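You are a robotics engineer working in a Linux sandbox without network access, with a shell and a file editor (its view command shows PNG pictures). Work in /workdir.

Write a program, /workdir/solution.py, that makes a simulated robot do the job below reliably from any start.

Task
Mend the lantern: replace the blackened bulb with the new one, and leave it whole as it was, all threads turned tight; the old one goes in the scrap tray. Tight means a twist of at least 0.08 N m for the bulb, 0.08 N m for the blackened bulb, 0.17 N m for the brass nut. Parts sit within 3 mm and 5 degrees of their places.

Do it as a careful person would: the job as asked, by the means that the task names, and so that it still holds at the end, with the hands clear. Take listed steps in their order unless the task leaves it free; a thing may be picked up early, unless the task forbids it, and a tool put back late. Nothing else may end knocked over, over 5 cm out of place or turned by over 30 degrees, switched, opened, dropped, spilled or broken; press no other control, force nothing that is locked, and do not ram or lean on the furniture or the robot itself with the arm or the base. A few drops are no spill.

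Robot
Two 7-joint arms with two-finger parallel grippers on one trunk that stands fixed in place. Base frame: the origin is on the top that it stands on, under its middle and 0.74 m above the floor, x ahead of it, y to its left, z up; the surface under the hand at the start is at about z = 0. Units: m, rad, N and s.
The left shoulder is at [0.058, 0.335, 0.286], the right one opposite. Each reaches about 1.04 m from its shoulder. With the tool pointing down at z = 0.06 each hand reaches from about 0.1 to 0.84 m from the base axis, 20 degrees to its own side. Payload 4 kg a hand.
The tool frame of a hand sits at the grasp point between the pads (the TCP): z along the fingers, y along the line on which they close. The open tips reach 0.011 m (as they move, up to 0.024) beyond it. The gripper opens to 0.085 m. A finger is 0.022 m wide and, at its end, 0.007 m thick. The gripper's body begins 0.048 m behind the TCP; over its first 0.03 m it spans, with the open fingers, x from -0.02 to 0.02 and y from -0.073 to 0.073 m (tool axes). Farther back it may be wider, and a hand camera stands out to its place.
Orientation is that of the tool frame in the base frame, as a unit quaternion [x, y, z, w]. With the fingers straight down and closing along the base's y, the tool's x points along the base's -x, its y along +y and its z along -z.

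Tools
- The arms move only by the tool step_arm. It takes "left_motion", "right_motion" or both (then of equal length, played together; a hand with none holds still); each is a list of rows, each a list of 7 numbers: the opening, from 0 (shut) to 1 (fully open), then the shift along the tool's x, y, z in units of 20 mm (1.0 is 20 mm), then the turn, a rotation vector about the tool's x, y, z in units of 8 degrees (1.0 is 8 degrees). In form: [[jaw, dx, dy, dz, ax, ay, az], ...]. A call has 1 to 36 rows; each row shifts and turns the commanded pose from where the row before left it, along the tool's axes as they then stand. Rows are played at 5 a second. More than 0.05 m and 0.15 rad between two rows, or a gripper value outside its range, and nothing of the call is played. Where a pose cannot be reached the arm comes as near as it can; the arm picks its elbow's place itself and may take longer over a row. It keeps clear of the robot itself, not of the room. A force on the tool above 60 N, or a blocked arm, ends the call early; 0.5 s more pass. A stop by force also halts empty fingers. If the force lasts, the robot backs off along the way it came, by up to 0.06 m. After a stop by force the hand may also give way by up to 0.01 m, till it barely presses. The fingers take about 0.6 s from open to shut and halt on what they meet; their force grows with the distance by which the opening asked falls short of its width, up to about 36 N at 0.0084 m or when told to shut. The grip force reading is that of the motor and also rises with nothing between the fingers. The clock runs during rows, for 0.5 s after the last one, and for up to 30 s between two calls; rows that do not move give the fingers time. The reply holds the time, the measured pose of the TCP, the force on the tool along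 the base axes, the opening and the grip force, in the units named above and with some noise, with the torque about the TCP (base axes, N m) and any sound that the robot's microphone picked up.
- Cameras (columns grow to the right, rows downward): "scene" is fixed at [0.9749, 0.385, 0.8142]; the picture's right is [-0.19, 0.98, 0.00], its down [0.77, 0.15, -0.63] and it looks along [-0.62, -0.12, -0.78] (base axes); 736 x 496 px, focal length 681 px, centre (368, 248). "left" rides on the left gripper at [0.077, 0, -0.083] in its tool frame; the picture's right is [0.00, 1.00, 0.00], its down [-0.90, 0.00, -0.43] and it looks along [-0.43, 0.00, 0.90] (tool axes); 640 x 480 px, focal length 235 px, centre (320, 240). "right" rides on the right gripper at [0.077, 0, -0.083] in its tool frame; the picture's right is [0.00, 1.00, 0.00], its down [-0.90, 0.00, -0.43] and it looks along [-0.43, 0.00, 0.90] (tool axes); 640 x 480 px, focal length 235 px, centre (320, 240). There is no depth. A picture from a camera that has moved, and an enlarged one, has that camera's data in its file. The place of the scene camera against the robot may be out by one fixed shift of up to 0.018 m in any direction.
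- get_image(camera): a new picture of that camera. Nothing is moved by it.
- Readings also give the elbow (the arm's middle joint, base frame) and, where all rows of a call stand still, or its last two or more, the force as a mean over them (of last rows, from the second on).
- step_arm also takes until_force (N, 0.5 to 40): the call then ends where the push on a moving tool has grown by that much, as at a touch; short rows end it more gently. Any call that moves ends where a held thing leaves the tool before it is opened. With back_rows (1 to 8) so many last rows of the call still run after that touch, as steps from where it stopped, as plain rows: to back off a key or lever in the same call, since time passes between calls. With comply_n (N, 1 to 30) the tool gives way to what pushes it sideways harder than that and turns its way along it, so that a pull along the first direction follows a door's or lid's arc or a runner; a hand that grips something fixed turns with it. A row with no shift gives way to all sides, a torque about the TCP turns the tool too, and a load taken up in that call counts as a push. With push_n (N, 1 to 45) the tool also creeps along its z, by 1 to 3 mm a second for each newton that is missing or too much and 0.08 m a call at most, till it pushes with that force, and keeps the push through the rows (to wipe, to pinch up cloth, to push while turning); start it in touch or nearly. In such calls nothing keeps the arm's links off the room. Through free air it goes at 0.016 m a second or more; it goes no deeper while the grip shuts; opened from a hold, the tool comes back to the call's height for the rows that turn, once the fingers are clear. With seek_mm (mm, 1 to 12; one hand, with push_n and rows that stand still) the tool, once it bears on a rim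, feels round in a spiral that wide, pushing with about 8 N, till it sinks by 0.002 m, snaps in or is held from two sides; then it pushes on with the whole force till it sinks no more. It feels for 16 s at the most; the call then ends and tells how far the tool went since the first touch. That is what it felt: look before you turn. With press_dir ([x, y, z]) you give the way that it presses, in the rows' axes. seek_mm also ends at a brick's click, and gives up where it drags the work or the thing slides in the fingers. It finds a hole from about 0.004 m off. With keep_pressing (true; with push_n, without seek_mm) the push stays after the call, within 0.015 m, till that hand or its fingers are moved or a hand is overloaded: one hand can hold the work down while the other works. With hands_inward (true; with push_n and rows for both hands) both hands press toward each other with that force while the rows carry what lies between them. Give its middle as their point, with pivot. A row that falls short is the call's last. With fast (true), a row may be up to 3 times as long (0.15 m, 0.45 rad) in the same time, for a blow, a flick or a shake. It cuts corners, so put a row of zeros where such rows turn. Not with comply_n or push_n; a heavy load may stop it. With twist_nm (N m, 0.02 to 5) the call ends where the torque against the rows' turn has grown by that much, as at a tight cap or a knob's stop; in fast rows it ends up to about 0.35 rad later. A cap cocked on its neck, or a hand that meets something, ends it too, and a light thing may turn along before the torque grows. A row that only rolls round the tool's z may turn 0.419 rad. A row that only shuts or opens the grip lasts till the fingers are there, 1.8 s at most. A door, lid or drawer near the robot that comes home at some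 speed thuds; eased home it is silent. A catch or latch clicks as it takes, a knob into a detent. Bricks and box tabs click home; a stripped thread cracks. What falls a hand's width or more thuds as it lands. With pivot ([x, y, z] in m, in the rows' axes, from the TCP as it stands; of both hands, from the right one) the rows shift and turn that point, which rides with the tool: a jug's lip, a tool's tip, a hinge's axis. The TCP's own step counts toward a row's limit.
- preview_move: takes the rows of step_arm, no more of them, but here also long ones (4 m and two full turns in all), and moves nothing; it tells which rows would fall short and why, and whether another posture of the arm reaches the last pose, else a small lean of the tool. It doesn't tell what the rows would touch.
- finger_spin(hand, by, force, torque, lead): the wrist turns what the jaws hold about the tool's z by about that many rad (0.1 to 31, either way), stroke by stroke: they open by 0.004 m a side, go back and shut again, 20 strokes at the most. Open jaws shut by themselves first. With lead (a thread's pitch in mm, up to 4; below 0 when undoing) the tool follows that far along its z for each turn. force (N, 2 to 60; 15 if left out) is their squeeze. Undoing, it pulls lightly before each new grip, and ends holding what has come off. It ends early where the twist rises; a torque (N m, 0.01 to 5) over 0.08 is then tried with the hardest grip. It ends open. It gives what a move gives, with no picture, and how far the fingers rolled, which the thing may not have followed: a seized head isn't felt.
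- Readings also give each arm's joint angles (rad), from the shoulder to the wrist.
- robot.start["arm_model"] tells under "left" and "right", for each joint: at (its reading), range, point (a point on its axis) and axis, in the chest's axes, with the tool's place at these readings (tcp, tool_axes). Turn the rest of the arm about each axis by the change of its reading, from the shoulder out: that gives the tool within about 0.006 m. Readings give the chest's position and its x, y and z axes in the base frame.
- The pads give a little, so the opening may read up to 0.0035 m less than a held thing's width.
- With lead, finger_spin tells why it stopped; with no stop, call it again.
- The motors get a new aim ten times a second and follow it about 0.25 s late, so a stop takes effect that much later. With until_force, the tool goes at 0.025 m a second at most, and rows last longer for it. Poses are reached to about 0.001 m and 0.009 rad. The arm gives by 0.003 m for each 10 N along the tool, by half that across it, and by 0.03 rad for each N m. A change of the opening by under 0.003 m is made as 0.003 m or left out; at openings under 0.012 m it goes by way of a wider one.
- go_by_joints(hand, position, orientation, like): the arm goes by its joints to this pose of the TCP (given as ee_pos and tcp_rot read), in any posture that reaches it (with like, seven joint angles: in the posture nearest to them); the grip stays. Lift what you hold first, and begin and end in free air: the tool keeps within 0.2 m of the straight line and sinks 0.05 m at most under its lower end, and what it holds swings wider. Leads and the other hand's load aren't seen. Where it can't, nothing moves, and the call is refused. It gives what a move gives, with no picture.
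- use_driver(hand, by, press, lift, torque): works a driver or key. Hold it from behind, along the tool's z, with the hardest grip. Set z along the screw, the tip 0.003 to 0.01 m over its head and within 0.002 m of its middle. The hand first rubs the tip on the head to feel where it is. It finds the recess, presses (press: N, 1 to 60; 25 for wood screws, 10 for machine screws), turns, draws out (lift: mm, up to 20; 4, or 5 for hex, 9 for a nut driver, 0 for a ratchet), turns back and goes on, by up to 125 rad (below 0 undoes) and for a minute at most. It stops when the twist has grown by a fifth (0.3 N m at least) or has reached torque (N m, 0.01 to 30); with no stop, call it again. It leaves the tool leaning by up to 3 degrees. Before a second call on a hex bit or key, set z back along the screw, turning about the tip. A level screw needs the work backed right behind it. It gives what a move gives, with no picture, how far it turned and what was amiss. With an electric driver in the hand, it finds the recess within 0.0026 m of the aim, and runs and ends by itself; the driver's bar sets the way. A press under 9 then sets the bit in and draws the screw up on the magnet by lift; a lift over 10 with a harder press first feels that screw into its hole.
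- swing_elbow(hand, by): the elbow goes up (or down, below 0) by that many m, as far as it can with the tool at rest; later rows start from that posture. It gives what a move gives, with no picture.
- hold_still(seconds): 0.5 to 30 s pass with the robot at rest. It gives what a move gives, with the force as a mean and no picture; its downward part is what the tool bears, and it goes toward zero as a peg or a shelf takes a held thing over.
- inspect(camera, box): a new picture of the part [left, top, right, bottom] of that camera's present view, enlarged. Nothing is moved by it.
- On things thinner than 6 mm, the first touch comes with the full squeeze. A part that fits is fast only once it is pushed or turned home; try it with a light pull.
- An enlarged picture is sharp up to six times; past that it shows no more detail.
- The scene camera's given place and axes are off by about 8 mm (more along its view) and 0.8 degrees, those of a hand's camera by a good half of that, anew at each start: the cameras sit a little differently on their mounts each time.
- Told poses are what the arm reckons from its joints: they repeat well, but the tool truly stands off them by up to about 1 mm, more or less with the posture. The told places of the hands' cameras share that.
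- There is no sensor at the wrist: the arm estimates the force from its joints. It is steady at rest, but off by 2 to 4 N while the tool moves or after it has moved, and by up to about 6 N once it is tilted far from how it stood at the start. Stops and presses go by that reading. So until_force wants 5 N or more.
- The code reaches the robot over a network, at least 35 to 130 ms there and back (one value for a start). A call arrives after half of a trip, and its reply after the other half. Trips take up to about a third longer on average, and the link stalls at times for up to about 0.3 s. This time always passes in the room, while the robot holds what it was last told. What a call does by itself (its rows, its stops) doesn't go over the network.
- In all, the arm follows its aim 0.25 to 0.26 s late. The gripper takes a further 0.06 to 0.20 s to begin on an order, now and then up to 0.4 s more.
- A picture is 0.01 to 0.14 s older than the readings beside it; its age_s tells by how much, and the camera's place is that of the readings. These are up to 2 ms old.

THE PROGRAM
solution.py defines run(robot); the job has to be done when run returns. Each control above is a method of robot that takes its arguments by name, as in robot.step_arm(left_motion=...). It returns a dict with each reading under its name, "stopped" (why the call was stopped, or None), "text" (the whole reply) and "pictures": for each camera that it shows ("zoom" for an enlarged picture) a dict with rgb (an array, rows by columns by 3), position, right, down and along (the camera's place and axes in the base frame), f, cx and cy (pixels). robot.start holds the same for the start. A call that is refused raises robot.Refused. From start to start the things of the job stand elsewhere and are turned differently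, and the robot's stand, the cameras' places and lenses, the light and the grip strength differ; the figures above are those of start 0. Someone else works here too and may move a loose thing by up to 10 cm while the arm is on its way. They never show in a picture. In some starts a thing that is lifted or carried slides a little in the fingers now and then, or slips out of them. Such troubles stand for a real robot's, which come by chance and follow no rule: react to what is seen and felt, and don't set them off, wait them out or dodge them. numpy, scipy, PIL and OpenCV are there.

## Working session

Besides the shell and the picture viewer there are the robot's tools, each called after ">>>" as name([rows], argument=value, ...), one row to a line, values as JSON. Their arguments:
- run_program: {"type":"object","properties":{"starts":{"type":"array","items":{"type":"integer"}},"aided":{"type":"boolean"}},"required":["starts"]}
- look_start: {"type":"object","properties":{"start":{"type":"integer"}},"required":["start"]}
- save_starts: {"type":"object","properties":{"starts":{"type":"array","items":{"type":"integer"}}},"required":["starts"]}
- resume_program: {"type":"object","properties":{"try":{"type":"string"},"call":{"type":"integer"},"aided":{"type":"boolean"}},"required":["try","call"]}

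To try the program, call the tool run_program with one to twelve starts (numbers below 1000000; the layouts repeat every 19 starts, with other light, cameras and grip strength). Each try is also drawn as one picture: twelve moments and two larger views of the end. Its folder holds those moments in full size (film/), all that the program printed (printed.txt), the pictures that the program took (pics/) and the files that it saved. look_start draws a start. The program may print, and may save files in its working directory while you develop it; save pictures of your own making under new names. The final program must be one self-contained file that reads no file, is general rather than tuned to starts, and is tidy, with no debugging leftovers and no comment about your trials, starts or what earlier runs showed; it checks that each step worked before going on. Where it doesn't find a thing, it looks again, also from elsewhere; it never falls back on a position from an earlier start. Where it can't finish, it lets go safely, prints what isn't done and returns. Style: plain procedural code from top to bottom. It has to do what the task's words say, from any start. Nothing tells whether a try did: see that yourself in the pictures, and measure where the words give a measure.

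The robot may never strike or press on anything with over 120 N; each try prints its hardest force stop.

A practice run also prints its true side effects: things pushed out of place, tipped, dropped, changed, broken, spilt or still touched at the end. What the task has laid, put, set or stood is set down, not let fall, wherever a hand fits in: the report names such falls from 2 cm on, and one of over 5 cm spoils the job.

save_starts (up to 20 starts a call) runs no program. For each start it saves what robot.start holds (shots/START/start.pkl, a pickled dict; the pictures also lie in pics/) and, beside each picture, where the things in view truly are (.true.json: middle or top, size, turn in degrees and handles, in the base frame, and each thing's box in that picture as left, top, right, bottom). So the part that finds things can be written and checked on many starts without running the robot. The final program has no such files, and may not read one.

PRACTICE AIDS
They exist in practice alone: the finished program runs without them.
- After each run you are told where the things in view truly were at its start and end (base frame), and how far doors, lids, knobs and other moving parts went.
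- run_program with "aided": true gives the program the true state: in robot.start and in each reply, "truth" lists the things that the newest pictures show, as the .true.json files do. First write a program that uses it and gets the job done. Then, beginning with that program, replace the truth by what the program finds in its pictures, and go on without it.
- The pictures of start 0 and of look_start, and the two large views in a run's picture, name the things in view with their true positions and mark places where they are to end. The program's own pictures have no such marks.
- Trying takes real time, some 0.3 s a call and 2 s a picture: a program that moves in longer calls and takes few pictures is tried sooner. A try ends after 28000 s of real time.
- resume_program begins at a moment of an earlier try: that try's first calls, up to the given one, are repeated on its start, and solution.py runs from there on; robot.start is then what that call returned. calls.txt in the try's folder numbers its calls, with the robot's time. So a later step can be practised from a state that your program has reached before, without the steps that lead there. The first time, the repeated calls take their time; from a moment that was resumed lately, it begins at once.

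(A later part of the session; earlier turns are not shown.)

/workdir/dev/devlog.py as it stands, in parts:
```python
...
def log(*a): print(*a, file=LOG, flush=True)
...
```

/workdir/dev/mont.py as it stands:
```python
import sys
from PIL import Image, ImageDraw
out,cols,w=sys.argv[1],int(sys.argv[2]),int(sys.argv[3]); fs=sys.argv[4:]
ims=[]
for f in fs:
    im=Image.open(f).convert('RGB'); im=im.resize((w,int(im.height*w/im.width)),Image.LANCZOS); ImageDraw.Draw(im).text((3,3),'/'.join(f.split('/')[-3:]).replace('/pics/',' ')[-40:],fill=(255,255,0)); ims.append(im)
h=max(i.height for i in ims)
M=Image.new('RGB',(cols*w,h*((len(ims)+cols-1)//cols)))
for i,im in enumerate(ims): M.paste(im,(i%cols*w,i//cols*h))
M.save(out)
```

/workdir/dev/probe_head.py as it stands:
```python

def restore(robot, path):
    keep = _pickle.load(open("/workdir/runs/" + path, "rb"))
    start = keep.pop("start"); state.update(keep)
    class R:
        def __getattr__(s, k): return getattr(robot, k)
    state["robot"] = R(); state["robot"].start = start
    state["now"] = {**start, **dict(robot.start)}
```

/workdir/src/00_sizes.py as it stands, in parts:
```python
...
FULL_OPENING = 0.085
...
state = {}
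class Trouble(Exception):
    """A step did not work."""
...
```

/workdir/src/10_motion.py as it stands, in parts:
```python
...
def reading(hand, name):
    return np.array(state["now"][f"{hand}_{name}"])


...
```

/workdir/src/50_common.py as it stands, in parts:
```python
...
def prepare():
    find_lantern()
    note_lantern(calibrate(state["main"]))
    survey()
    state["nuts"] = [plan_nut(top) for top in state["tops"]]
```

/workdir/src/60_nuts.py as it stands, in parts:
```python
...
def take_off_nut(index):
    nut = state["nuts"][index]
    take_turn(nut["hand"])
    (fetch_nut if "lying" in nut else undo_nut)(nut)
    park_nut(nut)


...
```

```bash
cd /workdir; cat src/70_parts.py | head -330
```

```text
# ---------------------------------------------------------------- the cage and the globe

def grips_on(name, foot, headings, leans=LEANS[:1]):
    """Poses that hold the upright cage or globe with its foot at this place."""
    attitudes = [attitude(heading, lean) for lean in leans for heading in headings]
    return [(foot + COVERS[name]["height"] * UP - COVERS[name]["depth"] * axes[:, 2], axes) for axes in attitudes]


def foot_of(hand, name):
    """Where the foot of the held cage or globe is."""
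    place, axes = pose(hand)
    return place + COVERS[name]["depth"] * axes[:, 2] - COVERS[name]["height"] * UP


def reach_over(hand, name, spot, headings, above):
    """Travel to a height over a grip on the cage or the globe on the table, and return that grip."""
    poses = grips_on(name, at_height(spot, 0.0), headings, LEANS)
    return travel_to_any(hand, roomy(hand, poses, COVERS[name]["clear"], [name], [0.01, 0.004, 0.0]), above)


def grip_cover(hand, name):
    cover = COVERS[name]
    room = lattice((*np.negative(cover["foot"]), 0.0), (*cover["foot"], cover["height"])) @ turned([0.0, lean_of(hand), 0.0])
    grip(hand, cover["shut"], cover["width"], room + cover["depth"] * UP)
    forget_spot(name)


def leave(hand, name):
    """Open the hand, and note that the cage or the globe now stands under it."""
    let_go(hand, COVERS[name]["clear"])
    if over_lantern(hand):
        lantern_stands(name)
    else:
        note_spot(name, foot_of(hand, name))
        state["headings"][name] = facing(hand)
    rise(hand, 0.05)


def lift_off_lantern(hand, name):
    if rise(hand, 0.018, longest=0.003, until_force=15):
        raise Trouble(f"the {name} sticks")
    rise(hand, 0.17 - foot_of(hand, name)[2], longest=0.015)
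    lantern_stands(COVERS[name]["under"])


def parking_grips(hand, name, lean, count=4, near=None):
    """Poses that stand the held cage or globe on free table, at so many headings for each spot."""
    spots = parking_spots(hand, ON_TABLE[name][0] + 0.008, near)
    poses = [each for spot in spots for each in grips_on(name, spot, easy_headings(hand, spot, count), [lean])]
    return roomy(hand, poses, COVERS[name]["clear"], margins=[0.012])


def set_aside(hand, name, poses=None):
    """Lift the held cage or globe off and stand it on the table; where it slips out over the table, it stays."""
    try:
        if over_lantern(hand):
            lift_off_lantern(hand, name)
        travel_to_any(hand, poses or parking_grips(hand, name, lean_of(hand)), above=CLEARANCE)
        keep_elbow_up(hand)
        feel_down(hand, CLEARANCE + 0.015)
        if foot_of(hand, name)[2] > 0.004:
            # The thing has slid down in the fingers, or the arm's force reading has feigned the touch.
            feel_down(hand, foot_of(hand, name)[2] + 0.015)
    except Slipped:
        if over_lantern(hand):
            leave(hand, name)
            raise
    leave(hand, name)


def stand_up(hand, name, foot, axis, body):
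    """Take the fallen cage or globe, whose body has these points, as aslant as there is room for, and stand it nearby."""
    cover, poses = COVERS[name], []
    held, toward = foot + cover["height"] * axis, heading_of(axis)
    for lean in min(np.arccos(axis[2]), np.radians(45)) - np.radians([0, 15, 30, 45]):
        attitudes = [turned(roll * axis) @ attitude(toward + np.pi * (side < 0), side * lean)
                     for roll in np.radians([0, 20, -20, 40, -40]) for side in (1, -1)]
        poses += roomy(hand, [(held - cover["depth"] * each[:, 2], each) for each in attitudes], cover["clear"], [name])
    place, axes = travel_to_any(hand, poses, above=0.05)
    close_in(hand, place, axes)
    grip(hand, cover["shut"], cover["width"], (body - place) @ axes)
    forget_spot(name)
    lean = np.arctan2(axis @ axes[:, 0], -axis @ axes[:, 2])
    set_aside(hand, name, parking_grips(hand, name, lean, 12, held) + parking_grips(hand, name, lean))


def find_cover(hand, name, z, guesses_in, sight, find_fallen):
    """Where the cage or the globe stands on the table, at this height; one that has fallen over is stood up first."""
    let_go(hand, COVERS[name]["clear"])
    spot = at_height(state["spots"][name], z)
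    try:
        return find(hand, f"the {name}", spot, guesses_in, sight)
    except Trouble:
        note_spot(name, spot)
        stand_up(hand, name, *find_fallen(hand, spot))
        raise Slipped(f"the {name} did not stand upright")


def lift_cage(hand, turns):
    """Bring the knob to the middle between wide fingers, slide down it, and set the cage aside."""
    let_go(hand, FULL_OPENING)
    poses = grips_on("cage", at_height(state["lantern"], DISH_FLOOR), state["outward"] + np.radians(turns))
    place, axes = travel_to_any(hand, poses, above=0.03)
    close_in(hand, place + 0.008 * UP, axes)
    set_opening(hand, COVERS["cage"]["width"] + 0.005)
    move(hand, place, axes, until_force=8)
    grip_cover(hand, "cage")
    set_aside(hand, "cage")


def take_off_cage():
    hand = state["main"]
    take_turn(hand)
    try:
        lift_cage(hand, (90, 270))
    except Slipped:
        # A cage that has fallen back may lean on its studs, and it leans across its tabs.
        quarter_turn = wrap(facing(hand) - state["outward"] - np.pi)
        lift_cage(hand, (180, 0))
        state["headings"]["cage"] += quarter_turn


def take_off_globe():
    hand, seat = state["main"], at_height(state["lantern"], DISH_FLOOR)
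    let_go(hand, COVERS["globe"]["clear"])
    close_in(hand, *travel_to_any(hand, grips_on("globe", seat, easy_headings(hand, seat, 4)), above=0.05))
    grip_cover(hand, "globe")
    state["headings"]["seated globe"] = facing(hand)
    set_aside(hand, "globe")


def sight_globe(hand, guess):
    """The middle of the standing globe's shoulder; only from straight above is its outline a full circle."""
    view = look_from_above(hand, guess, 0.16, 0.08)
    fits = [fit_circle(view, each, GLOBE_RADIUS, lambda colours: -brightness(colours), 0.003) for each in globes_in(view, guess, 0.04)]
    for middle, radius, seen in sorted(fits, key=lambda fit: -fit[2])[:1]:
        if gap(middle, guess) > 0.008 or (seen > 0.5 and abs(radius - GLOBE_RADIUS) < 0.0015):
            note_spot("globe", middle)
            return middle
    raise Slipped("the globe is not where it should be")


def find_fallen_globe(hand, spot):
    """Foot, axis and body of the globe that lies on its side about this spot."""
    def guesses_in(view, middle, reach):
        places = []
        for score, place, _ in outlines_in(view, middle, reach, 0.002, GLOBE_ALONG, GLOBE_RADII, -0.015):
            if score > 0.5 and gap(place, state["lantern"]) > DISH_RADIUS and all(gap(place, each) > 0.04 for each in places):
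                places.append(place)
        return list(filter(on_open_table, places))[:3]

    def sight(hand, guess):
        view = look_from_above(hand, guess, 0.16, 0.1)
        score, middle, state["headings"]["globe"] = outlines_in(view, guess, 0.03, 0.001, GLOBE_ALONG, GLOBE_RADII, -0.015)[0]
        if score < 0.55 or gap(middle, state["lantern"]) < DISH_RADIUS:
            raise Slipped("the globe is not where it should be")
        note_spot("globe", middle)
        return middle

    middle = find(hand, "the globe", at_height(spot, GLOBE_RADIUS), guesses_in, sight)
    axis, half = unit(state["headings"]["globe"]), np.array([GLOBE_ALONG[-1], GLOBE_RADIUS, GLOBE_RADIUS])
    return middle + GLOBE_ALONG[0] * axis, axis, middle + lattice(-half, half) @ turned(heading_of(axis) * UP).T


def put_back_globe():
    """Stand the globe over the bulb, turned as it was wherever the wrist allows."""
    hand, seat, headings = state["main"], at_height(state["lantern"], DISH_FLOOR), state["headings"]
    if state["stage"] == "globe":
        take_off_globe()
    clear_dish()
    top = find_cover(hand, "globe", GLOBE_SHOULDER, globes_in, sight_globe, find_fallen_globe)
    turn = headings["globe"] - headings["seated globe"]
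    place, axes = reach_over(hand, "globe", top, np.add(easy_headings(hand, seat, 12), turn), 0.05)
    view = look(hand, top, 0.06)
    if not any(gap(seen, top) < 0.007 for level in (top, at_height(top, 0.002)) for seen in globes_in(view, level, 0.04)):
        raise Slipped("the globe has been moved")
    close_in(hand, place, axes)
    grip_cover(hand, "globe")
    headings["seated globe"] = facing(hand) - turn
    poses = grips_on("globe", seat, [headings["seated globe"], *easy_headings(hand, seat, 4)], [lean_of(hand)])
    try:
        lift_off_table(hand)
        lower_into(hand, *travel_to_any(hand, poses, above=0.115), 0.006, 0.002)
    except Slipped as slip:
        (set_aside if isinstance(slip, Misfit) else leave)(hand, "globe")
        raise
    leave(hand, "globe")


def note_tabs(tabs):
    """Note the heading, next to the last one, from which the fingers close along the cage's tabs."""
    state["headings"]["cage"] += wrap(2 * (tabs + np.pi / 2 - state["headings"]["cage"])) / 2


def cages_in(view, middle, reach):
    for place, tabs in filter(None, [cage_in(view, middle, reach)]):
        note_tabs(tabs)
        yield place


def sight_cage(hand, guess):
    """The middle of the standing cage's foot, from the holes that show on both sides of the hand."""
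    for _ in range(2):
        reach_over(hand, "cage", guess, state["headings"]["cage"] + np.array([0.0, np.pi]), 0.038)
        view = look(hand, guess, 0.105)
        found = cage_in(view, guess, 0.02)
        if not found:
            break
        holes = tab_holes_in(view, *found)
        guess, tabs = (at_height(np.mean(holes, axis=0), guess[2]), heading_of(holes[1] - holes[0])) if holes else found
        note_tabs(tabs)
        note_spot("cage", guess)
        if holes and np.mean(holes, axis=0)[2] < 0.007:
            return guess
    raise Slipped("the cage is not where it should be")


def find_fallen_cage(hand, spot):
    """Foot, axis and wires of the cage that leans or lies about this spot, from a row of views."""
    for _ in range(3):
        across = unit(heading_of(spot - shoulder(hand)) + np.pi / 2)
        views = [look_from_above(hand, spot + aside * across, 0.3) for aside in (-0.15, -0.05, 0.05, 0.15)]
        foot, axes, misfit = fallen_cage_in(views, spot, 0.2, state["lantern"])
        spot = foot + 0.06 * axes[:, 2]
        if misfit < 0.0004:
            note_spot("cage", spot)
            return foot, axes[:, 2], foot + cage_wires() @ axes.T
    raise Trouble("the cage is not to be seen")


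def cage_in_hand(hand):
    """Where the middle of the held cage's foot is in the tool's frame, and how its tabs are turned there."""
    place, axes = pose(hand)
    guess = foot_of(hand, "cage") + TAB_THICKNESS / 2 * UP
    view = look(hand, guess, 0.095)
    found = cage_in(view, guess, 0.015)
    holes = found and tab_holes_in(view, *found)
    if not holes or np.mean(holes, axis=0)[2] < guess[2] - 0.0035:
        raise Misfit("the cage has slid or swung in the fingers")
    twist = wrap(2 * (heading_of(holes[1] - holes[0]) - heading_of(axes[:, 1]))) / 2
    return axes.T @ (np.mean(holes, axis=0) - place), twist


def seat_cage(hand):
    """Lower the held cage onto its studs. It may turn in the fingers on the way, so after a miss it is measured anew over the table."""
    seat = at_height(state["lantern"], DISH_FLOOR + TAB_THICKNESS / 2)
    lift_off_table(hand)
    over_table = pose(hand)[0] + 0.01 * UP, pose(hand)[1]
    for tries_left in (2, 1, 0):
        foot, twist = cage_in_hand(hand)
        attitudes = [attitude(state["outward"] + turn - twist, lean_of(hand)) for turn in (np.pi / 2, -np.pi / 2)]
        try:
            return lower_into(hand, *travel_to_any(hand, [(seat - axes @ foot, axes) for axes in attitudes], above=0.125), 0.012, 0.0014)
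        except Misfit:
            if not tries_left:
                raise
        lift_off_lantern(hand, "cage")
        travel(hand, *over_table)


def put_back_cage():
    hand = state["main"]
    if state["stage"] == "cage":
        take_off_cage()
    clear_dish()
    spot = find_cover(hand, "cage", TAB_THICKNESS / 2, cages_in, sight_cage, find_fallen_cage)
    close_in(hand, *reach_over(hand, "cage", spot, state["headings"]["cage"] + np.array([0.0, np.pi]), 0.03))
    grip_cover(hand, "cage")
    try:
        seat_cage(hand)
    except Slipped as slip:
        (set_aside if isinstance(slip, Misfit) else leave)(hand, "cage")
        raise
    leave(hand, "cage")


# ---------------------------------------------------------------- the bulbs

def grip_upright_bulb(hand):
    grip(hand, BULB_GRIP, 2 * BULB_RADIUS, lattice((-0.015, -0.015, 0.0), (0.015, 0.015, BULB_HOLD)))


def spin_bulb(hand, foot, way, outcome, **options):
    """Turn the bulb in the socket, in (way 1) or out (way -1), till the wrist tells of this outcome; the height of its foot.

    The strokes stay about the middle of the wrist's range, so that the arm keeps its posture.
    """
    place = at_height(state["lantern"], foot + BULB_HOLD)
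    axes = attitude(heading_of(shoulder(hand) - place) + way * BULB_STROKE / 2)
    let_go(hand, BULB_CLEAR + 0.004)
    close_in(hand, *travel_to_any(hand, [(place, axes)], above=0.04))
    for _ in range(24):
        grip_upright_bulb(hand)
        if outcome in command("finger_spin", hand=hand, by=way * BULB_STROKE, lead=way * 1000 * BULB_PITCH, **options)["text"]:
            return foot
        foot = np.clip(foot - way * BULB_PITCH * BULB_STROKE / (2 * np.pi), BULB_SEATED, BULB_LOOSE)
        let_go(hand, BULB_CLEAR + 0.004)
        move(hand, at_height(place, foot + BULB_HOLD), axes)
    raise Trouble("a bulb turns without end in the socket")


def unscrew_old_bulb(hand):
    spin_bulb(hand, BULB_SEATED, -1, "still held")
    grip_upright_bulb(hand)
    if rise(hand, 0.025, longest=0.004, until_force=12):
        raise Trouble("the blackened bulb sticks in the socket")
    lantern_stands("socket")


def find_tray(hand):
    for z in (0.2, 0.3, 0.3):
        view = look_from_above(hand, state["tray"].mean(0), z)
        tray = tray_in(view, state["tray"].mean(0), 0.3)
        if tray is not None:
            note_tray(tray)
            return view
    raise Trouble("the tray is not to be seen")


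def tray_poses(hand):
    """Poses that hold the bulb aslant with its foot on the tray's floor, those with most room about the wrist first."""
    poses = []
    for heading in np.radians(np.arange(0, 360, 15)):
        foot = at_height(state["tray"].mean(0) - 0.04 * unit(heading), TRAY_FLOOR + 0.004)
        poses += [(foot - BULB_HOLD * axes[:, 2], axes) for axes in (attitude(heading, TRAY_LEAN), attitude(heading + np.pi, -TRAY_LEAN))]
    heights, points = height_map(0.06, ["tray"]), hand_points(BULB_CLEAR)
    return sorted(roomy(hand, poses, BULB_CLEAR), key=lambda each: -round(headroom(heights, hand, points[points[:, 2] < -0.08], *each), 2))


def lay_in_tray(hand):
```

```bash
cd /workdir; cat src/70_parts.py | tail -n +331; cat src/90_run.py
```

```text
    find_tray(hand)
    place, _ = travel_to_any(hand, tray_poses(hand), above=0.03)
    move(hand, place, longest=0.003, until_force=6)
    let_go(hand, BULB_CLEAR)
    rise(hand, 0.06)


def scrap_old_bulb():
    hand = state["main"]
    unscrew_old_bulb(hand)
    try:
        lay_in_tray(hand)
    except Slipped:
        let_go(hand, BULB_CLEAR)
        if over_lantern(hand):
            lantern_stands("bulb")
            raise
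    if not holds_bulb(find_tray(hand), state["tray"]):
        raise Trouble("the blackened bulb is not in the tray")


def sight_bulb(hand, guess):
    """The middle of the lying bulb's glass, measured from straight above; the heading of its tip is noted."""
    found = bulb_in(look_from_above(hand, guess, 0.13, 0.075), guess)
    if not found:
        raise Slipped("the new bulb is not where it should be")
    glass, state["headings"]["bulb"] = found
    note_spot("bulb", glass)
    return glass


def bulb_grips(hand, glass, heading, slants, rolls):
    """Free poses that take the lying bulb by its glass; a slant is a side for the camera and a lean toward the tip."""
    points, poses = np.vstack([hand_points(BULB_CLEAR), hand_points(2 * BULB_RADIUS)]), []
    for roll in np.radians(rolls):
        for side, lean in slants:
            axes = turned(roll * unit(heading)) @ attitude(heading + np.pi * (side < 0), side * np.radians(lean))
            place = glass - 0.003 * unit(heading) - (tip_reach(2 * BULB_RADIUS) - 0.008) * axes[:, 2]
            lift = max(0.0, 0.003 - (place + points @ axes.T)[:, 2].min()) / -axes[2, 2]
            if lift < 0.005 and arm_spans(hand, place, axes):
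                poses.append((place - lift * axes[:, 2], axes))
    return roomy(hand, poses, BULB_CLEAR, ["bulb"])


def handy_grips(hand, glass, heading):
    """Grips from which the bulb can be stood in the socket with the hand clear of the dish."""
    return bulb_grips(hand, glass, heading, [(-1, 30), (1, 45), (1, 35)], [0, 10, -10])


def pick_new_bulb(hand):
    """Take hold of the lying bulb; where its foot is in the tool's frame, and the way to its tip."""
    let_go(hand, BULB_CLEAR)
    glass = find(hand, "the new bulb", at_height(state["spots"].get("bulb", pose(hand)[0]), BULB_RADIUS), bulbs_in, sight_bulb)
    heading = state["headings"]["bulb"]
    try:
        place, axes = travel_to_any(hand, handy_grips(hand, glass, heading), above=0.04)
    except NoWay:
        slants = [(side, lean) for lean in (0, 15, -15, 30, -30, 45, -45) for side in (1, -1)]
        place, axes = travel_to_any(hand, bulb_grips(hand, glass, heading, slants, [0, 12, -12, 24, -24]), above=0.04)
    if not white_things_in(look(hand, glass, 0.06), glass, 0.012):
        raise Slipped("the new bulb has been moved")
    close_in(hand, place, axes)
    place, axes = pose(hand)
    foot = axes.T @ (glass - (BULB_LENGTH - BULB_GLASS / 2) * unit(heading) - place) * [1, 0, 1]
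    way = axes.T @ unit(heading) * [1, 0, 1]
    ball = lattice((-0.012,) * 3, (0.012,) * 3)
    grip(hand, BULB_GRIP, 2 * BULB_RADIUS, np.vstack([ball + foot + s * way for s in (0.012, 0.04, 0.067)]))
    forget_spot("bulb")
    return foot, way


def lay_new_bulb(hand, lying, way):
    """Lay the held bulb on the table as it lay in this pose, but where it is easy to take; if it hangs, its foot trails."""
    poses = []
    for spot in parking_spots(hand, 0.06)[:4]:
        for heading in heading_of(spot - shoulder(hand)) + np.radians([45, -45, 0, 90, -90]):
            if any(strain(hand, *each) < 1 for each in handy_grips(hand, at_height(spot, BULB_RADIUS), heading)):
                poses.append((at_height(spot, lying[0][2]), turned((heading - heading_of(lying[1] @ way)) * UP) @ lying[1]))
    place, axes = travel_to_any(hand, roomy(hand, poses, BULB_CLEAR), above=CLEARANCE + 0.01)
    hanging = feel_down(hand, CLEARANCE + 0.025) - place[2]
    if hanging > 0.005:
        move(hand, place + hanging * axes @ way, longest=0.002, until_force=25)
    let_go(hand, BULB_CLEAR)
    note_spot("bulb", pose(hand)[0])
    rise(hand, 0.05)


def stand_new_bulb(hand):
    """Take the new bulb up, turn it upright and stand it in the socket."""
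    seat = at_height(state["lantern"], BULB_LOOSE)
    foot, way = pick_new_bulb(hand)
    lying, width, lean = pose(hand), reading(hand, "gripper_width"), np.arctan2(way[0], -way[2])
    poses = [(seat - axes @ foot, axes) for axes in (attitude(heading, lean) for heading in easy_headings(hand, seat, 18))]
    try:
        lift_off_table(hand)
        if abs(lean) > np.radians(65):
            raise Misfit("the new bulb has to be laid where it is easier to take")
        place, axes = travel_to_any(hand, roomy(hand, poses, BULB_CLEAR, ["lantern"]), above=0.045)
        if reading(hand, "gripper_width") < width - 0.001:
            raise Misfit("the new bulb has slid in the fingers")
        lower_into(hand, place, axes, SOCKET_TOP - BULB_LOOSE, 0.002)
    except Misfit:
        lay_new_bulb(hand, lying, way)
        raise
    except Slipped:
        if not over_lantern(hand):
            raise
    let_go(hand, BULB_CLEAR)
    rise(hand, 0.07)
    lantern_stands("bulb")


def fit_new_bulb():
    hand = state["main"]
    stand_new_bulb(hand)
    try:
        foot = spin_bulb(hand, BULB_LOOSE, 1, "torque asked for", torque=0.25)
    except Slipped:
        lantern_stands("socket")
        raise
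    let_go(hand, BULB_CLEAR + 0.004)
    rise(hand, 0.05)
    if foot > BULB_SEATED + 0.006:
        raise Trouble("the new bulb jams above its seat")


# ---------------------------------------------------------------- the job

def stand_clear():
    """Set down whatever is still held, and take the hands away."""
    hand = state["working"]
    try:
        if state["load"][hand]:
            rise(hand, -pose(hand)[0][2], until_force=6)
        let_go(hand, min(FULL_OPENING, float(reading(hand, "gripper_width")) + 0.012))
        take_turn(state["main"])
        withdraw(state["main"])
    except (Trouble, state["robot"].Refused) as trouble:
        print(f"The hands may not be clear: {trouble}.")


def run(robot):
    hands = ("left", "right")
    state.update(robot=robot, now=dict(robot.start), things={}, spots={}, headings={}, main="left", working="left",
                 load={hand: [] for hand in hands}, opening={hand: FULL_OPENING for hand in hands},
                 mount={hand: np.zeros(6) for hand in hands})
    to_do = [("finding the parts", prepare),
             ("taking off the near nut", take_off_nut, 0),
             ("taking off the far nut", take_off_nut, 1),
             ("taking off the cage", take_off_cage),
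             ("taking off the globe", take_off_globe),
             ("laying the blackened bulb in the tray", scrap_old_bulb),
             ("screwing the new bulb tight", fit_new_bulb),
             ("putting back the globe", put_back_globe),
             ("putting back the cage", put_back_cage),
             ("screwing the far nut tight", put_back_nut, 1),
             ("screwing the near nut tight", put_back_nut, 0)]
    try:
        while to_do:
            with_retries(*to_do[0][1:])
            del to_do[0]
        print("The lantern is mended.")
    except (Trouble, robot.Refused) as trouble:
        print(f"Stopped: {trouble}. Not done: {', '.join(step[0] for step in to_do)}.")
    stand_clear()
```

```bash
cd /workdir; ls runs/064_start236 | head -20; sed -n 55,95p runs/064_start236/calls.txt | cut -c1-420; cat runs/064_start236/printed.txt; echo; sed -n '290,310p' runs/064_start227/calls.txt | cut -c1-300; cat runs/064_start227/printed.txt
```

```text
calls.txt
film
film.png
pics
printed.txt
solution.py
55 52.4 s inspect
56 52.5 s preview_move
57 53.9 s step_arm
58 54.0 s inspect
59 55.5 s step_arm
60 55.6 s preview_move
61 60.0 s step_arm
62 61.1 s step_arm
63 61.2 s inspect
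64 62.2 s step_arm
65 64.1 s step_arm
66 64.1 s inspect
67 64.9 s step_arm
68 80.9 s step_arm
69 81.7 s step_arm
70 81.8 s inspect
71 83.2 s step_arm
72 84.6 s step_arm
73 86.2 s hold_still
74 87.5 s step_arm
75 87.5 s preview_move
76 87.6 s preview_move
77 87.7 s preview_move
78 87.7 s preview_move
79 87.8 s preview_move
80 89.6 s step_arm
81 89.7 s preview_move
82 90.7 s step_arm
83 96.2 s step_arm
84 96.3 s preview_move
85 99.7 s step_arm
Trying again: the left hand lost what it held.
Stopped: the left hand finds no clear way. Not done: taking off the near nut, taking off the far nut, taking off the cage, taking off the globe, laying the blackened bulb in the tray, screwing the new bulb tight, putting back the globe, putting back the cage, screwing the far nut tight, screwing the near nut tight.

290 663.0 s step_arm
291 665.0 s step_arm
292 665.2 s preview_move
293 666.0 s step_arm
294 666.6 s step_arm
295 668.2 s hold_still
296 669.2 s step_arm
297 669.3 s preview_move
298 671.5 s step_arm
299 671.7 s inspect
300 673.6 s preview_move
301 675.0 s step_arm
302 675.1 s inspect
303 675.3 s preview_move
304 677.1 s step_arm
305 677.1 s inspect
306 678.9 s preview_move
307 679.9 s step_arm
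308 680.0 s inspect
309 682.9 s step_arm
310 683.0 s preview_move
Trying again: the right hand lost what it held.
Stopped: the right hand finds no clear way. Not done: screwing the new bulb tight, putting back the globe, putting back the cage, screwing the far nut tight, screwing the near nut tight.
```

>>> look_start(start=236)

```text
clock: 0.0
left_ee_pos: [0.5381, -0.0761, 0.2852]
left_tcp_rot: [0.0, 1.0, -0.002, 0.0]
left_force: [-0.2, -0.2, 0.0]
left_moment: [0.04, -0.02, 0.0]
left_gripper_width: 0.0852
left_finger_force: 0.1
left_joint angles: [0.752, 0.84, 0.171, 0.646, -0.129, 1.662, 2.492]
left_elbow: [0.2932, 0.1199, 0.5662]
right_ee_pos: [0.4434, -0.608, 0.2785]
right_tcp_rot: [0.0, 1.0, 0.0, 0.001]
right_force: [-0.1, 0.0, 0.1]
right_moment: [-0.01, -0.02, 0.01]
right_gripper_width: 0.0852
right_finger_force: 0.0
right_joint angles: [-0.374, 0.424, 0.393, 1.433, -0.164, 1.314, -2.365]
right_elbow: [0.221, -0.4, 0.6681]
chest position: [0.0001, -0.0002, 0.2857]
chest axes: [[1.0, 0.0, 0.0], [0.0, 1.0, 0.0], [0.0, 0.0, 1.0]]
pictures: runs/065_start236/pics/000_scene.png, runs/065_start236/pics/000_right.png, runs/065_start236/pics/000_left.png
```

```bash
cd /workdir; ls runs/064_start236/pics | tail -20; ls runs/064_start236/film; cat dev/build.sh; cat dev/probe.sh; ls dev; cat src/*log* dev/*log* 2>/dev/null | head -120
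```

```text
042_right.json
042_right.png
045_right.json
045_right.png
051_zoom.json
051_zoom.png
055_zoom.json
055_zoom.png
058_zoom.json
058_zoom.png
062_zoom.json
062_zoom.png
065_zoom.json
065_zoom.png
071_zoom.json
071_zoom.png
074_zoom.json
074_zoom.png
079_zoom.json
079_zoom.png
00_0s.png
01_7s.png
02_11s.png
03_25s.png
04_33s.png
05_40s.png
06_46s.png
07_52s.png
08_60s.png
09_86s.png
10_96s.png
11_100s.png
#!/bin/sh
cd /workdir; cat src/*.py > solution.py; [ "$1" = final ] || cat dev/devlog.py >> solution.py; python3 -m pyflakes solution.py 2>/dev/null; python3 -c "import solution"; wc -l solution.py
#!/bin/sh
# probe.sh file.py: solution.py = sources + logger + file (which redefines run or job)
cd /workdir; cat src/*.py dev/devlog.py dev/probe_head.py $1 > solution.py; python3 -c "import solution"
build.sh
bulbs.py
devlog.py
ed.py
first.py
kin.py
last.sh
lib0.py
lib1.py
lib2.py
mont.py
moves.py
nutland.py
off.py
probe.sh
probe_head.py
resume.py
sets.py
sh2.sh
show.sh
slides.py
stance.py
t1.py
tight.py
util.py


# ---- development log
import inspect as _inspect, pickle as _pickle, traceback as _tb
np.set_printoptions(precision=4, suppress=True, linewidth=220)
LOG = open("log.txt", "w")
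def log(*a): print(*a, file=LOG, flush=True)
def truth(name): return [t for t in state["now"].get("truth", []) if t["name"] == name and "centre" in t]
_command = command
_seen = {}
def _who(): return "<".join([f.function for f in _inspect.stack()[2:8] if f.function not in ("follow", "move", "rise", "run", "job", "<module>", "wrapped", "with_retries")][:3])
def swivel(h):
    p, R = pose(h); w = p - 0.31 * R[:, 2] - shoulder(h); w /= np.linalg.norm(w)
    side = np.cross(UP, w); side /= np.linalg.norm(side); e = reading(h, "elbow") - shoulder(h)
    return np.degrees(np.arctan2(e @ side, e @ np.cross(w, side)))
def command(control, **arguments):
    reply = _command(control, **arguments)
    state["calls"] = state.get("calls", 0) + 1
    if control in ("inspect", "get_image"):
        s = "%d pic" % state["calls"]; p, R = pose(state.get("last", "left"))
    else:
        hands = [h for h in ("left", "right") if h + "_motion" in arguments or arguments.get("hand") == h] or [state.get("last", "left")]
        h = state["last"] = hands[0]
        p, R = pose(h); y, sw = heading_and_swing(R)
        s = "%d %s %s t%.0f %s y%.0f l%.0f F%s M%.2f w%.1f/%.0f" % (state["calls"], _who()[:50], h[0], reply["clock"], " ".join("%.1f" % x for x in p * 1000), np.degrees(wrap(y)), np.degrees(np.linalg.norm(sw)), np.round(reply[h + "_force"]).astype(int), reply[h + "_moment"][2], reply[h + "_gripper_width"] * 1000, reply[h + "_finger_force"])
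        s += " e%.0f" % swivel(h)
        if control != "step_arm" or _who().startswith("try_travel"): s += " q%s" % reading(h, "joint angles").round(1)
        ex = [l for l in reply["text"].split("\n") if not l.startswith(("left_", "right_", "chest", "clock", "left joints", "right joints"))]
        if ex: s += " !" + "|".join(ex).replace("; the commanded pose now lies on the row's line, as far along as the tool got", "").replace("the force on the tool changed by as much as was asked", "force").replace("; the commanded pose is now the measured one", "").replace("stopped in ", "")
    count = {}
    for t in reply.get("truth", []):
        if "centre" not in t: continue
        k = t["name"].split()[-1] if t["name"] != "blackened bulb" else "old"
        if k == "nut": k += str(count.setdefault(k, 0)); count["nut"] += 1
        v = (t["centre"], t["yaw"], t["tilt"])
        if k in _seen and _seen[k] != v:
            c = np.array(t["centre"]); s += " {%s %s y%d t%d" % (k, (c * 1000).round().astype(int), t["yaw"], t["tilt"])
            if np.linalg.norm(c - p) < 0.1: s += " hand%s" % (R.T @ (c - p) * 1000).round(1)
            s += "}"
        _seen[k] = v
    log(s)
    return reply
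def in_reach(hand, poses):
    rows = rows_along(pose(hand), [(*each, state["opening"][hand]) for each in poses], longest=9, widest=9)
    text = state["robot"].preview_move(**{f"{hand}_motion": rows})["text"]; r = "every row is in reach" in text
    state["calls"] = state.get("calls", 0) + 1
    if not r: log("%d no reach" % state["calls"], _who(), poses[-1][0], "y%.0f" % np.degrees(heading_and_swing(poses[-1][1])[0]), "top %.3f" % max(p[0][2] for p in poses), "n%d" % len(rows), reading(hand, "joint angles").round(1), text.replace("\n", "|")[:300])
    return r
def _short(x):
    if isinstance(x, (list, tuple)): return "(" + ", ".join(_short(e) for e in x) + ")"
    if isinstance(x, (float, np.floating)): return "%.5f" % x
    return str(x).replace("\n", "")
def _wrap(name):
    f = globals()[name]
    def wrapped(*a, **k):
        try: r = f(*a, **k)
        except Trouble as e:
            log("  RAISE", name, repr(e)); raise
        log("  =", name, _short(r)[:200]); return r
    globals()[name] = wrapped
def _step(name):
    f = globals()[name]
    def wrapped(*a, **k):
        log("## %s at call %d t%.0f" % (name, state.get("calls", 0), state["now"]["clock"]))
        keep = {k: v for k, v in state.items() if k not in ("robot", "now")}
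        keep["start"] = {k: v for k, v in state["robot"].start.items() if k != "truth"}
        _pickle.dump(keep, open("state_%03d_%s.pkl" % (state.get("calls", 0), name), "wb"))
        try: return f(*a, **k)
        except Trouble as e:
            log("  RAISE", name, repr(e), [x.name for x in _tb.extract_tb(e.__traceback__)][-4:]); raise
    globals()[name] = wrapped
for _n in "solve_mount see_nut measure_nut lifts_off spin_bulb find sight_globe sight_cage sight_bulb cage_in_hand pick_new_bulb fallen_cage_in tab_holes_in find_leaning_nut".split():
    if _n in globals(): _wrap(_n)
for _n in "prepare take_off_nut put_back_nut take_off_cage take_off_globe scrap_old_bulb fit_new_bulb put_back_globe put_back_cage".split():
    if _n in globals(): _step(_n)
```

```bash
cd /workdir; cat src/20_pictures.py | head -150; grep -n "^def " src/30_finders.py
```

```text
# ---------------------------------------------------------------- pictures

def mounted(picture, mount):
    """A picture with its camera's place and axes, corrected by a shift and a turn of the mount."""
    axes = np.column_stack([picture["right"], picture["down"], picture["along"]])
    return dict(picture, place=picture["position"] + axes @ mount[:3], axes=axes @ turned(mount[3:]))


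def project(view, points):
    local = (np.asarray(points) - view["place"]) @ view["axes"]
    return view["f"] * local[..., :2] / np.maximum(local[..., 2:], 1e-4) + [view["cx"], view["cy"]]


def hand_camera(hand):
    """The hand's camera as it stands now, without a new picture."""
    start = state["robot"].start
    first, (place, axes) = mounted(start["pictures"][hand], state["mount"][hand]), pose(hand)
    since = axes @ Rotation.from_quat(start[f"{hand}_tcp_rot"]).as_matrix().T
    return dict(first, place=place + since @ (first["place"] - start[f"{hand}_ee_pos"]), axes=since @ first["axes"])


def look(hand, middle=None, reach=None):
    """A new picture from the hand, enlarged to what lies within reach of middle."""
    if middle is None:
        return mounted(command("get_image", camera=hand)["pictures"][hand], state["mount"][hand])
    camera = hand_camera(hand)
    size = np.array(camera["rgb"].shape[1::-1])
    pixels = project(camera, circle(middle, reach))
    half = size * np.clip((np.ptp(pixels, axis=0) / size).max(), 1 / 6, 1) / 2
    centre = np.clip((pixels.min(0) + pixels.max(0)) / 2, half, size - half)
    box = [int(round(x)) for x in (*(centre - half), *(centre + half))]
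    return mounted(command("inspect", camera=hand, box=box)["pictures"]["zoom"], state["mount"][hand])


def colours_at(view, points, blur=0.0):
    """Colours at a two-dimensional array of points; NaN outside the picture."""
    image = view["rgb"].astype(np.float32)
    if blur:
        image = cv2.GaussianBlur(image, (0, 0), blur)
    pixels = np.clip(project(view, points) - 0.5, -9, 9999).astype(np.float32)
    return cv2.remap(image, pixels[..., 0], pixels[..., 1], cv2.INTER_LINEAR, borderValue=(np.nan,) * 3)


def level_grid(middle, reach, z, cell):
    steps = np.arange(-round(reach / cell), round(reach / cell) + 1) * cell
    x, y = np.meshgrid(middle[0] + steps, middle[1] + steps)
    return np.stack([x, y, np.full_like(x, z)], -1)


def share(values, kernel):
    """For each cell, the mean of the values under the kernel."""
    return cv2.filter2D(values.astype(np.float32), -1, kernel / kernel.sum(), borderType=cv2.BORDER_CONSTANT)


def peaks(score, grid, least, apart, most):
    score, found = np.nan_to_num(score), []
    while len(found) < most and score.max() > least:
        found.append(grid.reshape(-1, 3)[score.argmax()])
        score[gap(grid, found[-1]) < apart] = -np.inf
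    return found


def patches(mask, grid, least):
    """The points of each connected patch of at least this area, the largest first."""
    labels, _ = ndimage.label(mask)
    areas = np.bincount(labels.ravel())[1:] * gap(grid[0, 0], grid[0, 1]) ** 2
    return [grid[labels == i + 1] for i in np.argsort(-areas) if areas[i] > least]


def brightness(colours):
    return colours.mean(-1)


def yellowness(colours):
    return colours[..., :2].mean(-1) - colours[..., 2]


def warmth(colours):
    return (colours[..., 0] - colours[..., 2]) / (brightness(colours) + 1e-3)


def is_brass(colours):
    red, green, blue = np.moveaxis(colours, -1, 0)
    return (blue < 0.62 * green) & (green > 0.62 * red) & (yellowness(colours) > 35)


def is_red(colours):
    return (colours[..., 0] > 1.7 * colours[..., 1]) & (colours[..., 0] > 0.25)


def against_table(view, grid, blur=0.0):
    """Colours on a grid, as multiples of the colour of the table round its middle."""
    colours = colours_at(view, grid, blur)
    near = colours[(gap(grid, grid.mean((0, 1))) < 0.35) & (np.abs(warmth(colours)) < 0.25)]
    if len(near) == 0:
        return colours * np.nan
    return colours / np.median(near[brightness(near) > 0.6 * np.percentile(brightness(near), 85)], axis=0)


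def fit_circle(view, middle, radius, feature, leeway, rays=72):
    """Fit a level circle at whose edge the feature falls: its middle, its radius and the share of the edge seen."""
    ways = circle(np.zeros(3), 1.0, rays)
    fit = np.array([middle[0], middle[1], radius])
    for span in (leeway, leeway / 2, leeway / 3):
        start = at_height(fit, middle[2])
        radii = fit[2] + np.linspace(-1.3, 1.3, 105) * span
        levels = feature(colours_at(view, start + radii[None, :, None] * ways[:, None], 1.0))
        fall = np.nan_to_num(-ndimage.gaussian_filter1d(levels, 0.00012 / (radii[1] - radii[0]), order=1))[:, 12:-12]
        sharp = fall.max(1) > max(1e-6, 0.3 * np.percentile(fall.max(1), 70))
        if sharp.sum() < rays / 4:
            return middle, radius, 0.0
        edge = (start + radii[12:-12][fall.argmax(1), None] * ways)[sharp]

        def misses(x):
            return np.append(gap(edge, x) - x[2], 0.3 * (x[2] - radius))

        for scale in (span / 3, 0.0002):
            fit = least_squares(misses, fit, loss="cauchy", f_scale=scale, x_scale=0.001).x
    return at_height(fit, middle[2]), fit[2], np.sum(np.abs(misses(fit)[:-1]) < 0.0005) / rays


3:def dishes_in(views, middle, reach):
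17:def nuts_in(view, middle, reach):
33:def brass_in(view, middle, reach):
41:def solve_mount(sightings, nuts):
53:def bare_table_in(view, grid):
60:def wooden_things_in(view, middle, reach):
70:def tray_in(view, middle, reach):
80:def holds_bulb(view, tray):
87:def leaflet_in(views, lantern):
110:def white_things_in(view, middle, reach):
119:def thread_in(view, glass, heading):
126:def outlines_in(view, middle, reach, cell, along, radii, slope):
141:def bulb_in(view, middle):
149:def cage_in(view, middle, reach):
167:def tab_holes_in(view, middle, heading):
182:def cage_wires():
190:def distances_from_dark(view, lantern):
198:def fallen_cage_in(views, middle, reach, lantern):
228:def globes_in(view, middle, reach):
```

```bash
cd /workdir; cat dev/probe_head.py; cat > /tmp/p236.py <<'EOF'
def run(robot):
    hands = ("left", "right")
    state.update(robot=robot, now=dict(robot.start), things={}, spots={}, headings={}, main="left", working="left",
                 load={hand: [] for hand in hands}, opening={hand: FULL_OPENING for hand in hands},
                 mount={hand: np.zeros(6) for hand in hands})
    global roll_nut
    def stop(*a):
        raise Trouble("probe ends")
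    roll_nut = stop
    try:
        prepare()
        take_off_nut(0)
    except Trouble as t:
        print(t)
    log(state["nuts"])
    log(reading("left", "joint angles"))
EOF
dev/probe.sh /tmp/p236.py; python3 dev/mont.py /tmp/m.png 3 600 runs/064_start236/pics/074_zoom.png runs/064_start236/pics/079_zoom.png runs/064_start236/film/08_60s.png runs/064_start236/film/09_86s.png runs/064_start227/pics/349_zoom.png runs/064_start227/pics/352_zoom.png
```

```text
def restore(robot, path):
    keep = _pickle.load(open("/workdir/runs/" + path, "rb"))
    start = keep.pop("start"); state.update(keep)
    class R:
        def __getattr__(s, k): return getattr(robot, k)
    state["robot"] = R(); state["robot"].start = start
    state["now"] = {**start, **dict(robot.start)}
```

View /tmp/m.png

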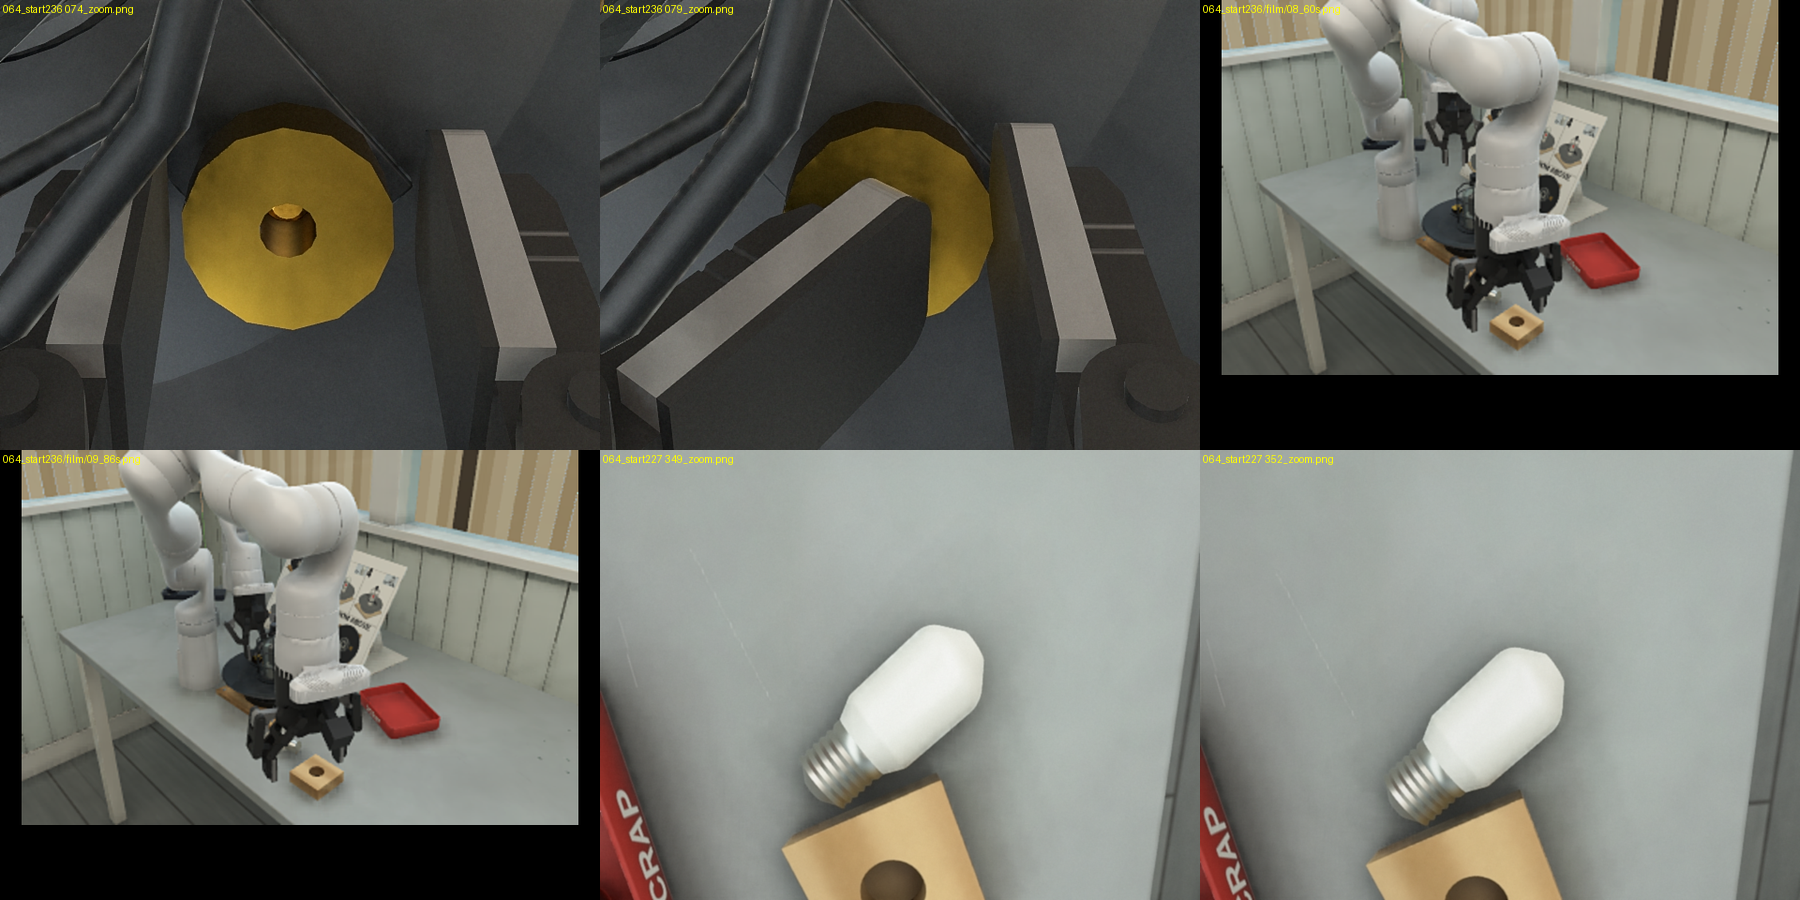

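>>> run_program(starts=[236], aided=true)

```text
start 236: the program ran to its end; ended at 76 s after 70 calls; force stops 0; side effects: none; picture: runs/066_start236/film.png
truly, at the start (base frame, m): glass globe middle [0.247, -0.389, 0.103], turned -45.0 degrees; wire cage middle [0.247, -0.389, 0.12], turned -45.0 degrees; bulb middle [0.276, -0.586, 0.016], turned 62.0 degrees; brass nut middle [0.201, -0.342, 0.067], turned -45.0 degrees; brass nut middle [0.294, -0.436, 0.067], turned -45.0 degrees; blackened bulb middle [0.247, -0.389, 0.098], turned -45.0 degrees; scrap tray top [0.521, -0.461, 0.004], turned 111.0 degrees; leaflet middle [0.38, -0.1, 0.133], turned -50.0 degrees; bulb block middle [0.342, -0.681, 0.012], turned -43.0 degrees; scrap tray middle [0.521, -0.461, 0.015], turned -69.0 degrees
truly, at the end (base frame, m): glass globe middle [0.247, -0.389, 0.103], turned -45.0 degrees; wire cage middle [0.247, -0.389, 0.12], turned -45.0 degrees; bulb middle [0.276, -0.586, 0.016], turned 62.0 degrees; brass nut middle [0.201, -0.342, 0.067], turned 47.0 degrees; brass nut middle [0.294, -0.436, 0.067], turned -45.0 degrees; blackened bulb middle [0.247, -0.389, 0.098], turned -45.0 degrees; scrap tray top [0.521, -0.461, 0.004], turned 111.0 degrees; leaflet middle [0.38, -0.1, 0.133], turned -50.0 degrees; bulb block middle [0.342, -0.681, 0.012], turned -43.0 degrees; scrap tray middle [0.521, -0.461, 0.015], turned -69.0 degrees
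probe ends
```

```bash
cd /workdir; dev/build.sh final; tail -32 runs/066_start236/log.txt | cut -c1-330; sed -n 1,5p runs/066_start236/calls.txt; sed -n 60,72p runs/066_start236/calls.txt
```

```text
1848 solution.py
41 pic
## take_off_nut at call 41 t36
43 try_travel<travel_to_any<step_aside r t40 321.6 -893.1 221.1 y115 l0 F[ 0  2 -1] M-0.15 w85.2/0 e-38 q[-1.4  0.9 -0.8  0.9  0.6  1.5 -0.3]
45 try_travel<calibrate<undo_nut l t43 214.2 -260.3 338.3 y45 l0 F[1 0 1] M0.00 w85.2/0 e-3 q[ 1.3  0.8  0.1  0.5 -0.1  1.8  1.1]
46 pic
48 try_travel<calibrate<undo_nut l t45 226.4 -307.6 240.9 y45 l0 F[ 0 -1  0] M-0.13 w85.2/0 e-3 q[ 1.3  1.   0.1  0.5 -0.1  1.6  1.1]
49 pic
51 try_travel<calibrate<undo_nut l t48 226.8 -308.1 240.4 y135 l0 F[ 0 -1  1] M-0.03 w85.2/0 e-15 q[ 1.4  1.   0.4  0.5 -0.3  1.7 -0.4]
52 pic
54 try_travel<calibrate<undo_nut l t51 225.8 -307.6 240.0 y-135 l0 F[0 0 1] M-0.02 w85.2/0 e-27 q[ 1.5  1.   0.6  0.6 -0.5  1.7 -1.9]
55 pic
57 try_travel<calibrate<undo_nut l t53 214.6 -259.7 340.7 y-135 l0 F[-1 -1  0] M-0.10 w85.2/0 e-26 q[ 1.5  0.8  0.6  0.5 -0.4  1.8 -1.9]
58 pic
  = solve_mount ([-0.0028 -0.0006  0.0021  0.0004  0.0048 -0.0093], ([ 0.1997 -0.3432  0.075 ], [ 0.2932 -0.4364  0.075 ]), 0.00014)
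59 set_opening<let_go<reach_round_nut l t54 214.7 -259.9 340.2 y-135 l0 F[ 0 -1  0] M-0.10 w31.6/0 e-26
61 try_travel<travel_to_any<travel l t59 199.7 -338.8 207.2 y93 l15 F[ 0  1 -2] M0.01 w31.6/0 e-4 q[ 1.4  0.8  0.1  1.  -0.2  1.1  0.3]
62 try_travel<travel_to_any<travel l t60 198.5 -338.6 118.4 y93 l15 F[0 0 2] M-0.03 w31.6/0 e-4 q[ 1.4  0.9  0.1  1.2 -0.2  0.9  0.3]
63 pic
  = see_nut ([ 0.1997 -0.342   0.0739], [ 0.1998 -0.3424  0.075 ], 0.01227)
64 close_in<reach_round_nut<undo_nut l t61 199.7 -337.0 117.3 y93 l15 F[ 0 -2  1] M-0.09 w31.6/0 e-4
65 close_in<reach_round_nut<undo_nut l t62 199.8 -337.4 88.1 y93 l15 F[ 0 -1  2] M0.03 w31.6/0 e-4
66 pic
  = see_nut ([ 0.1998 -0.3418  0.0744], [ 0.1999 -0.3421  0.075 ], 0.01230)
67 stroke_nut<undo_nut<take_off_nut l t63 198.9 -337.7 88.9 y93 l15 F[ 0 -1  2] M-0.02 w31.6/0 e-4
68 stroke_nut<undo_nut<take_off_nut l t75 198.7 -337.3 89.7 y93 l15 F[ 0 -1 -1] M-0.08 w32.0/0 e-3 {nut0 [ 201 -342   67] y47 t0 hand[-1.2 -2.  23.2]}
69 measure_nut<undo_nut<take_off_nut l t75 200.1 -337.4 87.2 y93 l15 F[0 0 0] M-0.01 w32.0/0 e-3
70 pic
  = see_nut ([ 0.2    -0.3421  0.0756], [ 0.1999 -0.3418  0.075 ], 0.01237)
  = measure_nut 0.00062
  RAISE take_off_nut Trouble('probe ends') ['wrapped', 'take_off_nut', 'undo_nut', 'stop']
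[{'hand': 'left', 'stud': array([ 0.1999, -0.3421,  0.075 ]), 'nearest': np.float64(2.1806015366903466), 'near': np.float64(2.058428489050743), 'far': np.float64(1.6220961760521608), 'waiting': array([ 0.2387, -0.316 ,  0.072 ]), 'radius': np.float64(0.012297892544703207), 'height': 0.0006197655178287742}, {'hand': 'right', 'stu
[ 1.398  0.908  0.113  1.196 -0.188  0.792  0.293]
1 0.1 s preview_move
2 1.3 s step_arm
3 1.4 s preview_move
4 2.5 s step_arm
5 2.6 s preview_move
60 54.5 s preview_move
61 58.7 s step_arm
62 59.9 s step_arm
63 60.0 s inspect
64 60.8 s step_arm
65 62.5 s step_arm
66 62.6 s inspect
67 63.4 s step_arm
68 74.6 s step_arm
69 75.4 s step_arm
70 75.5 s inspect
```

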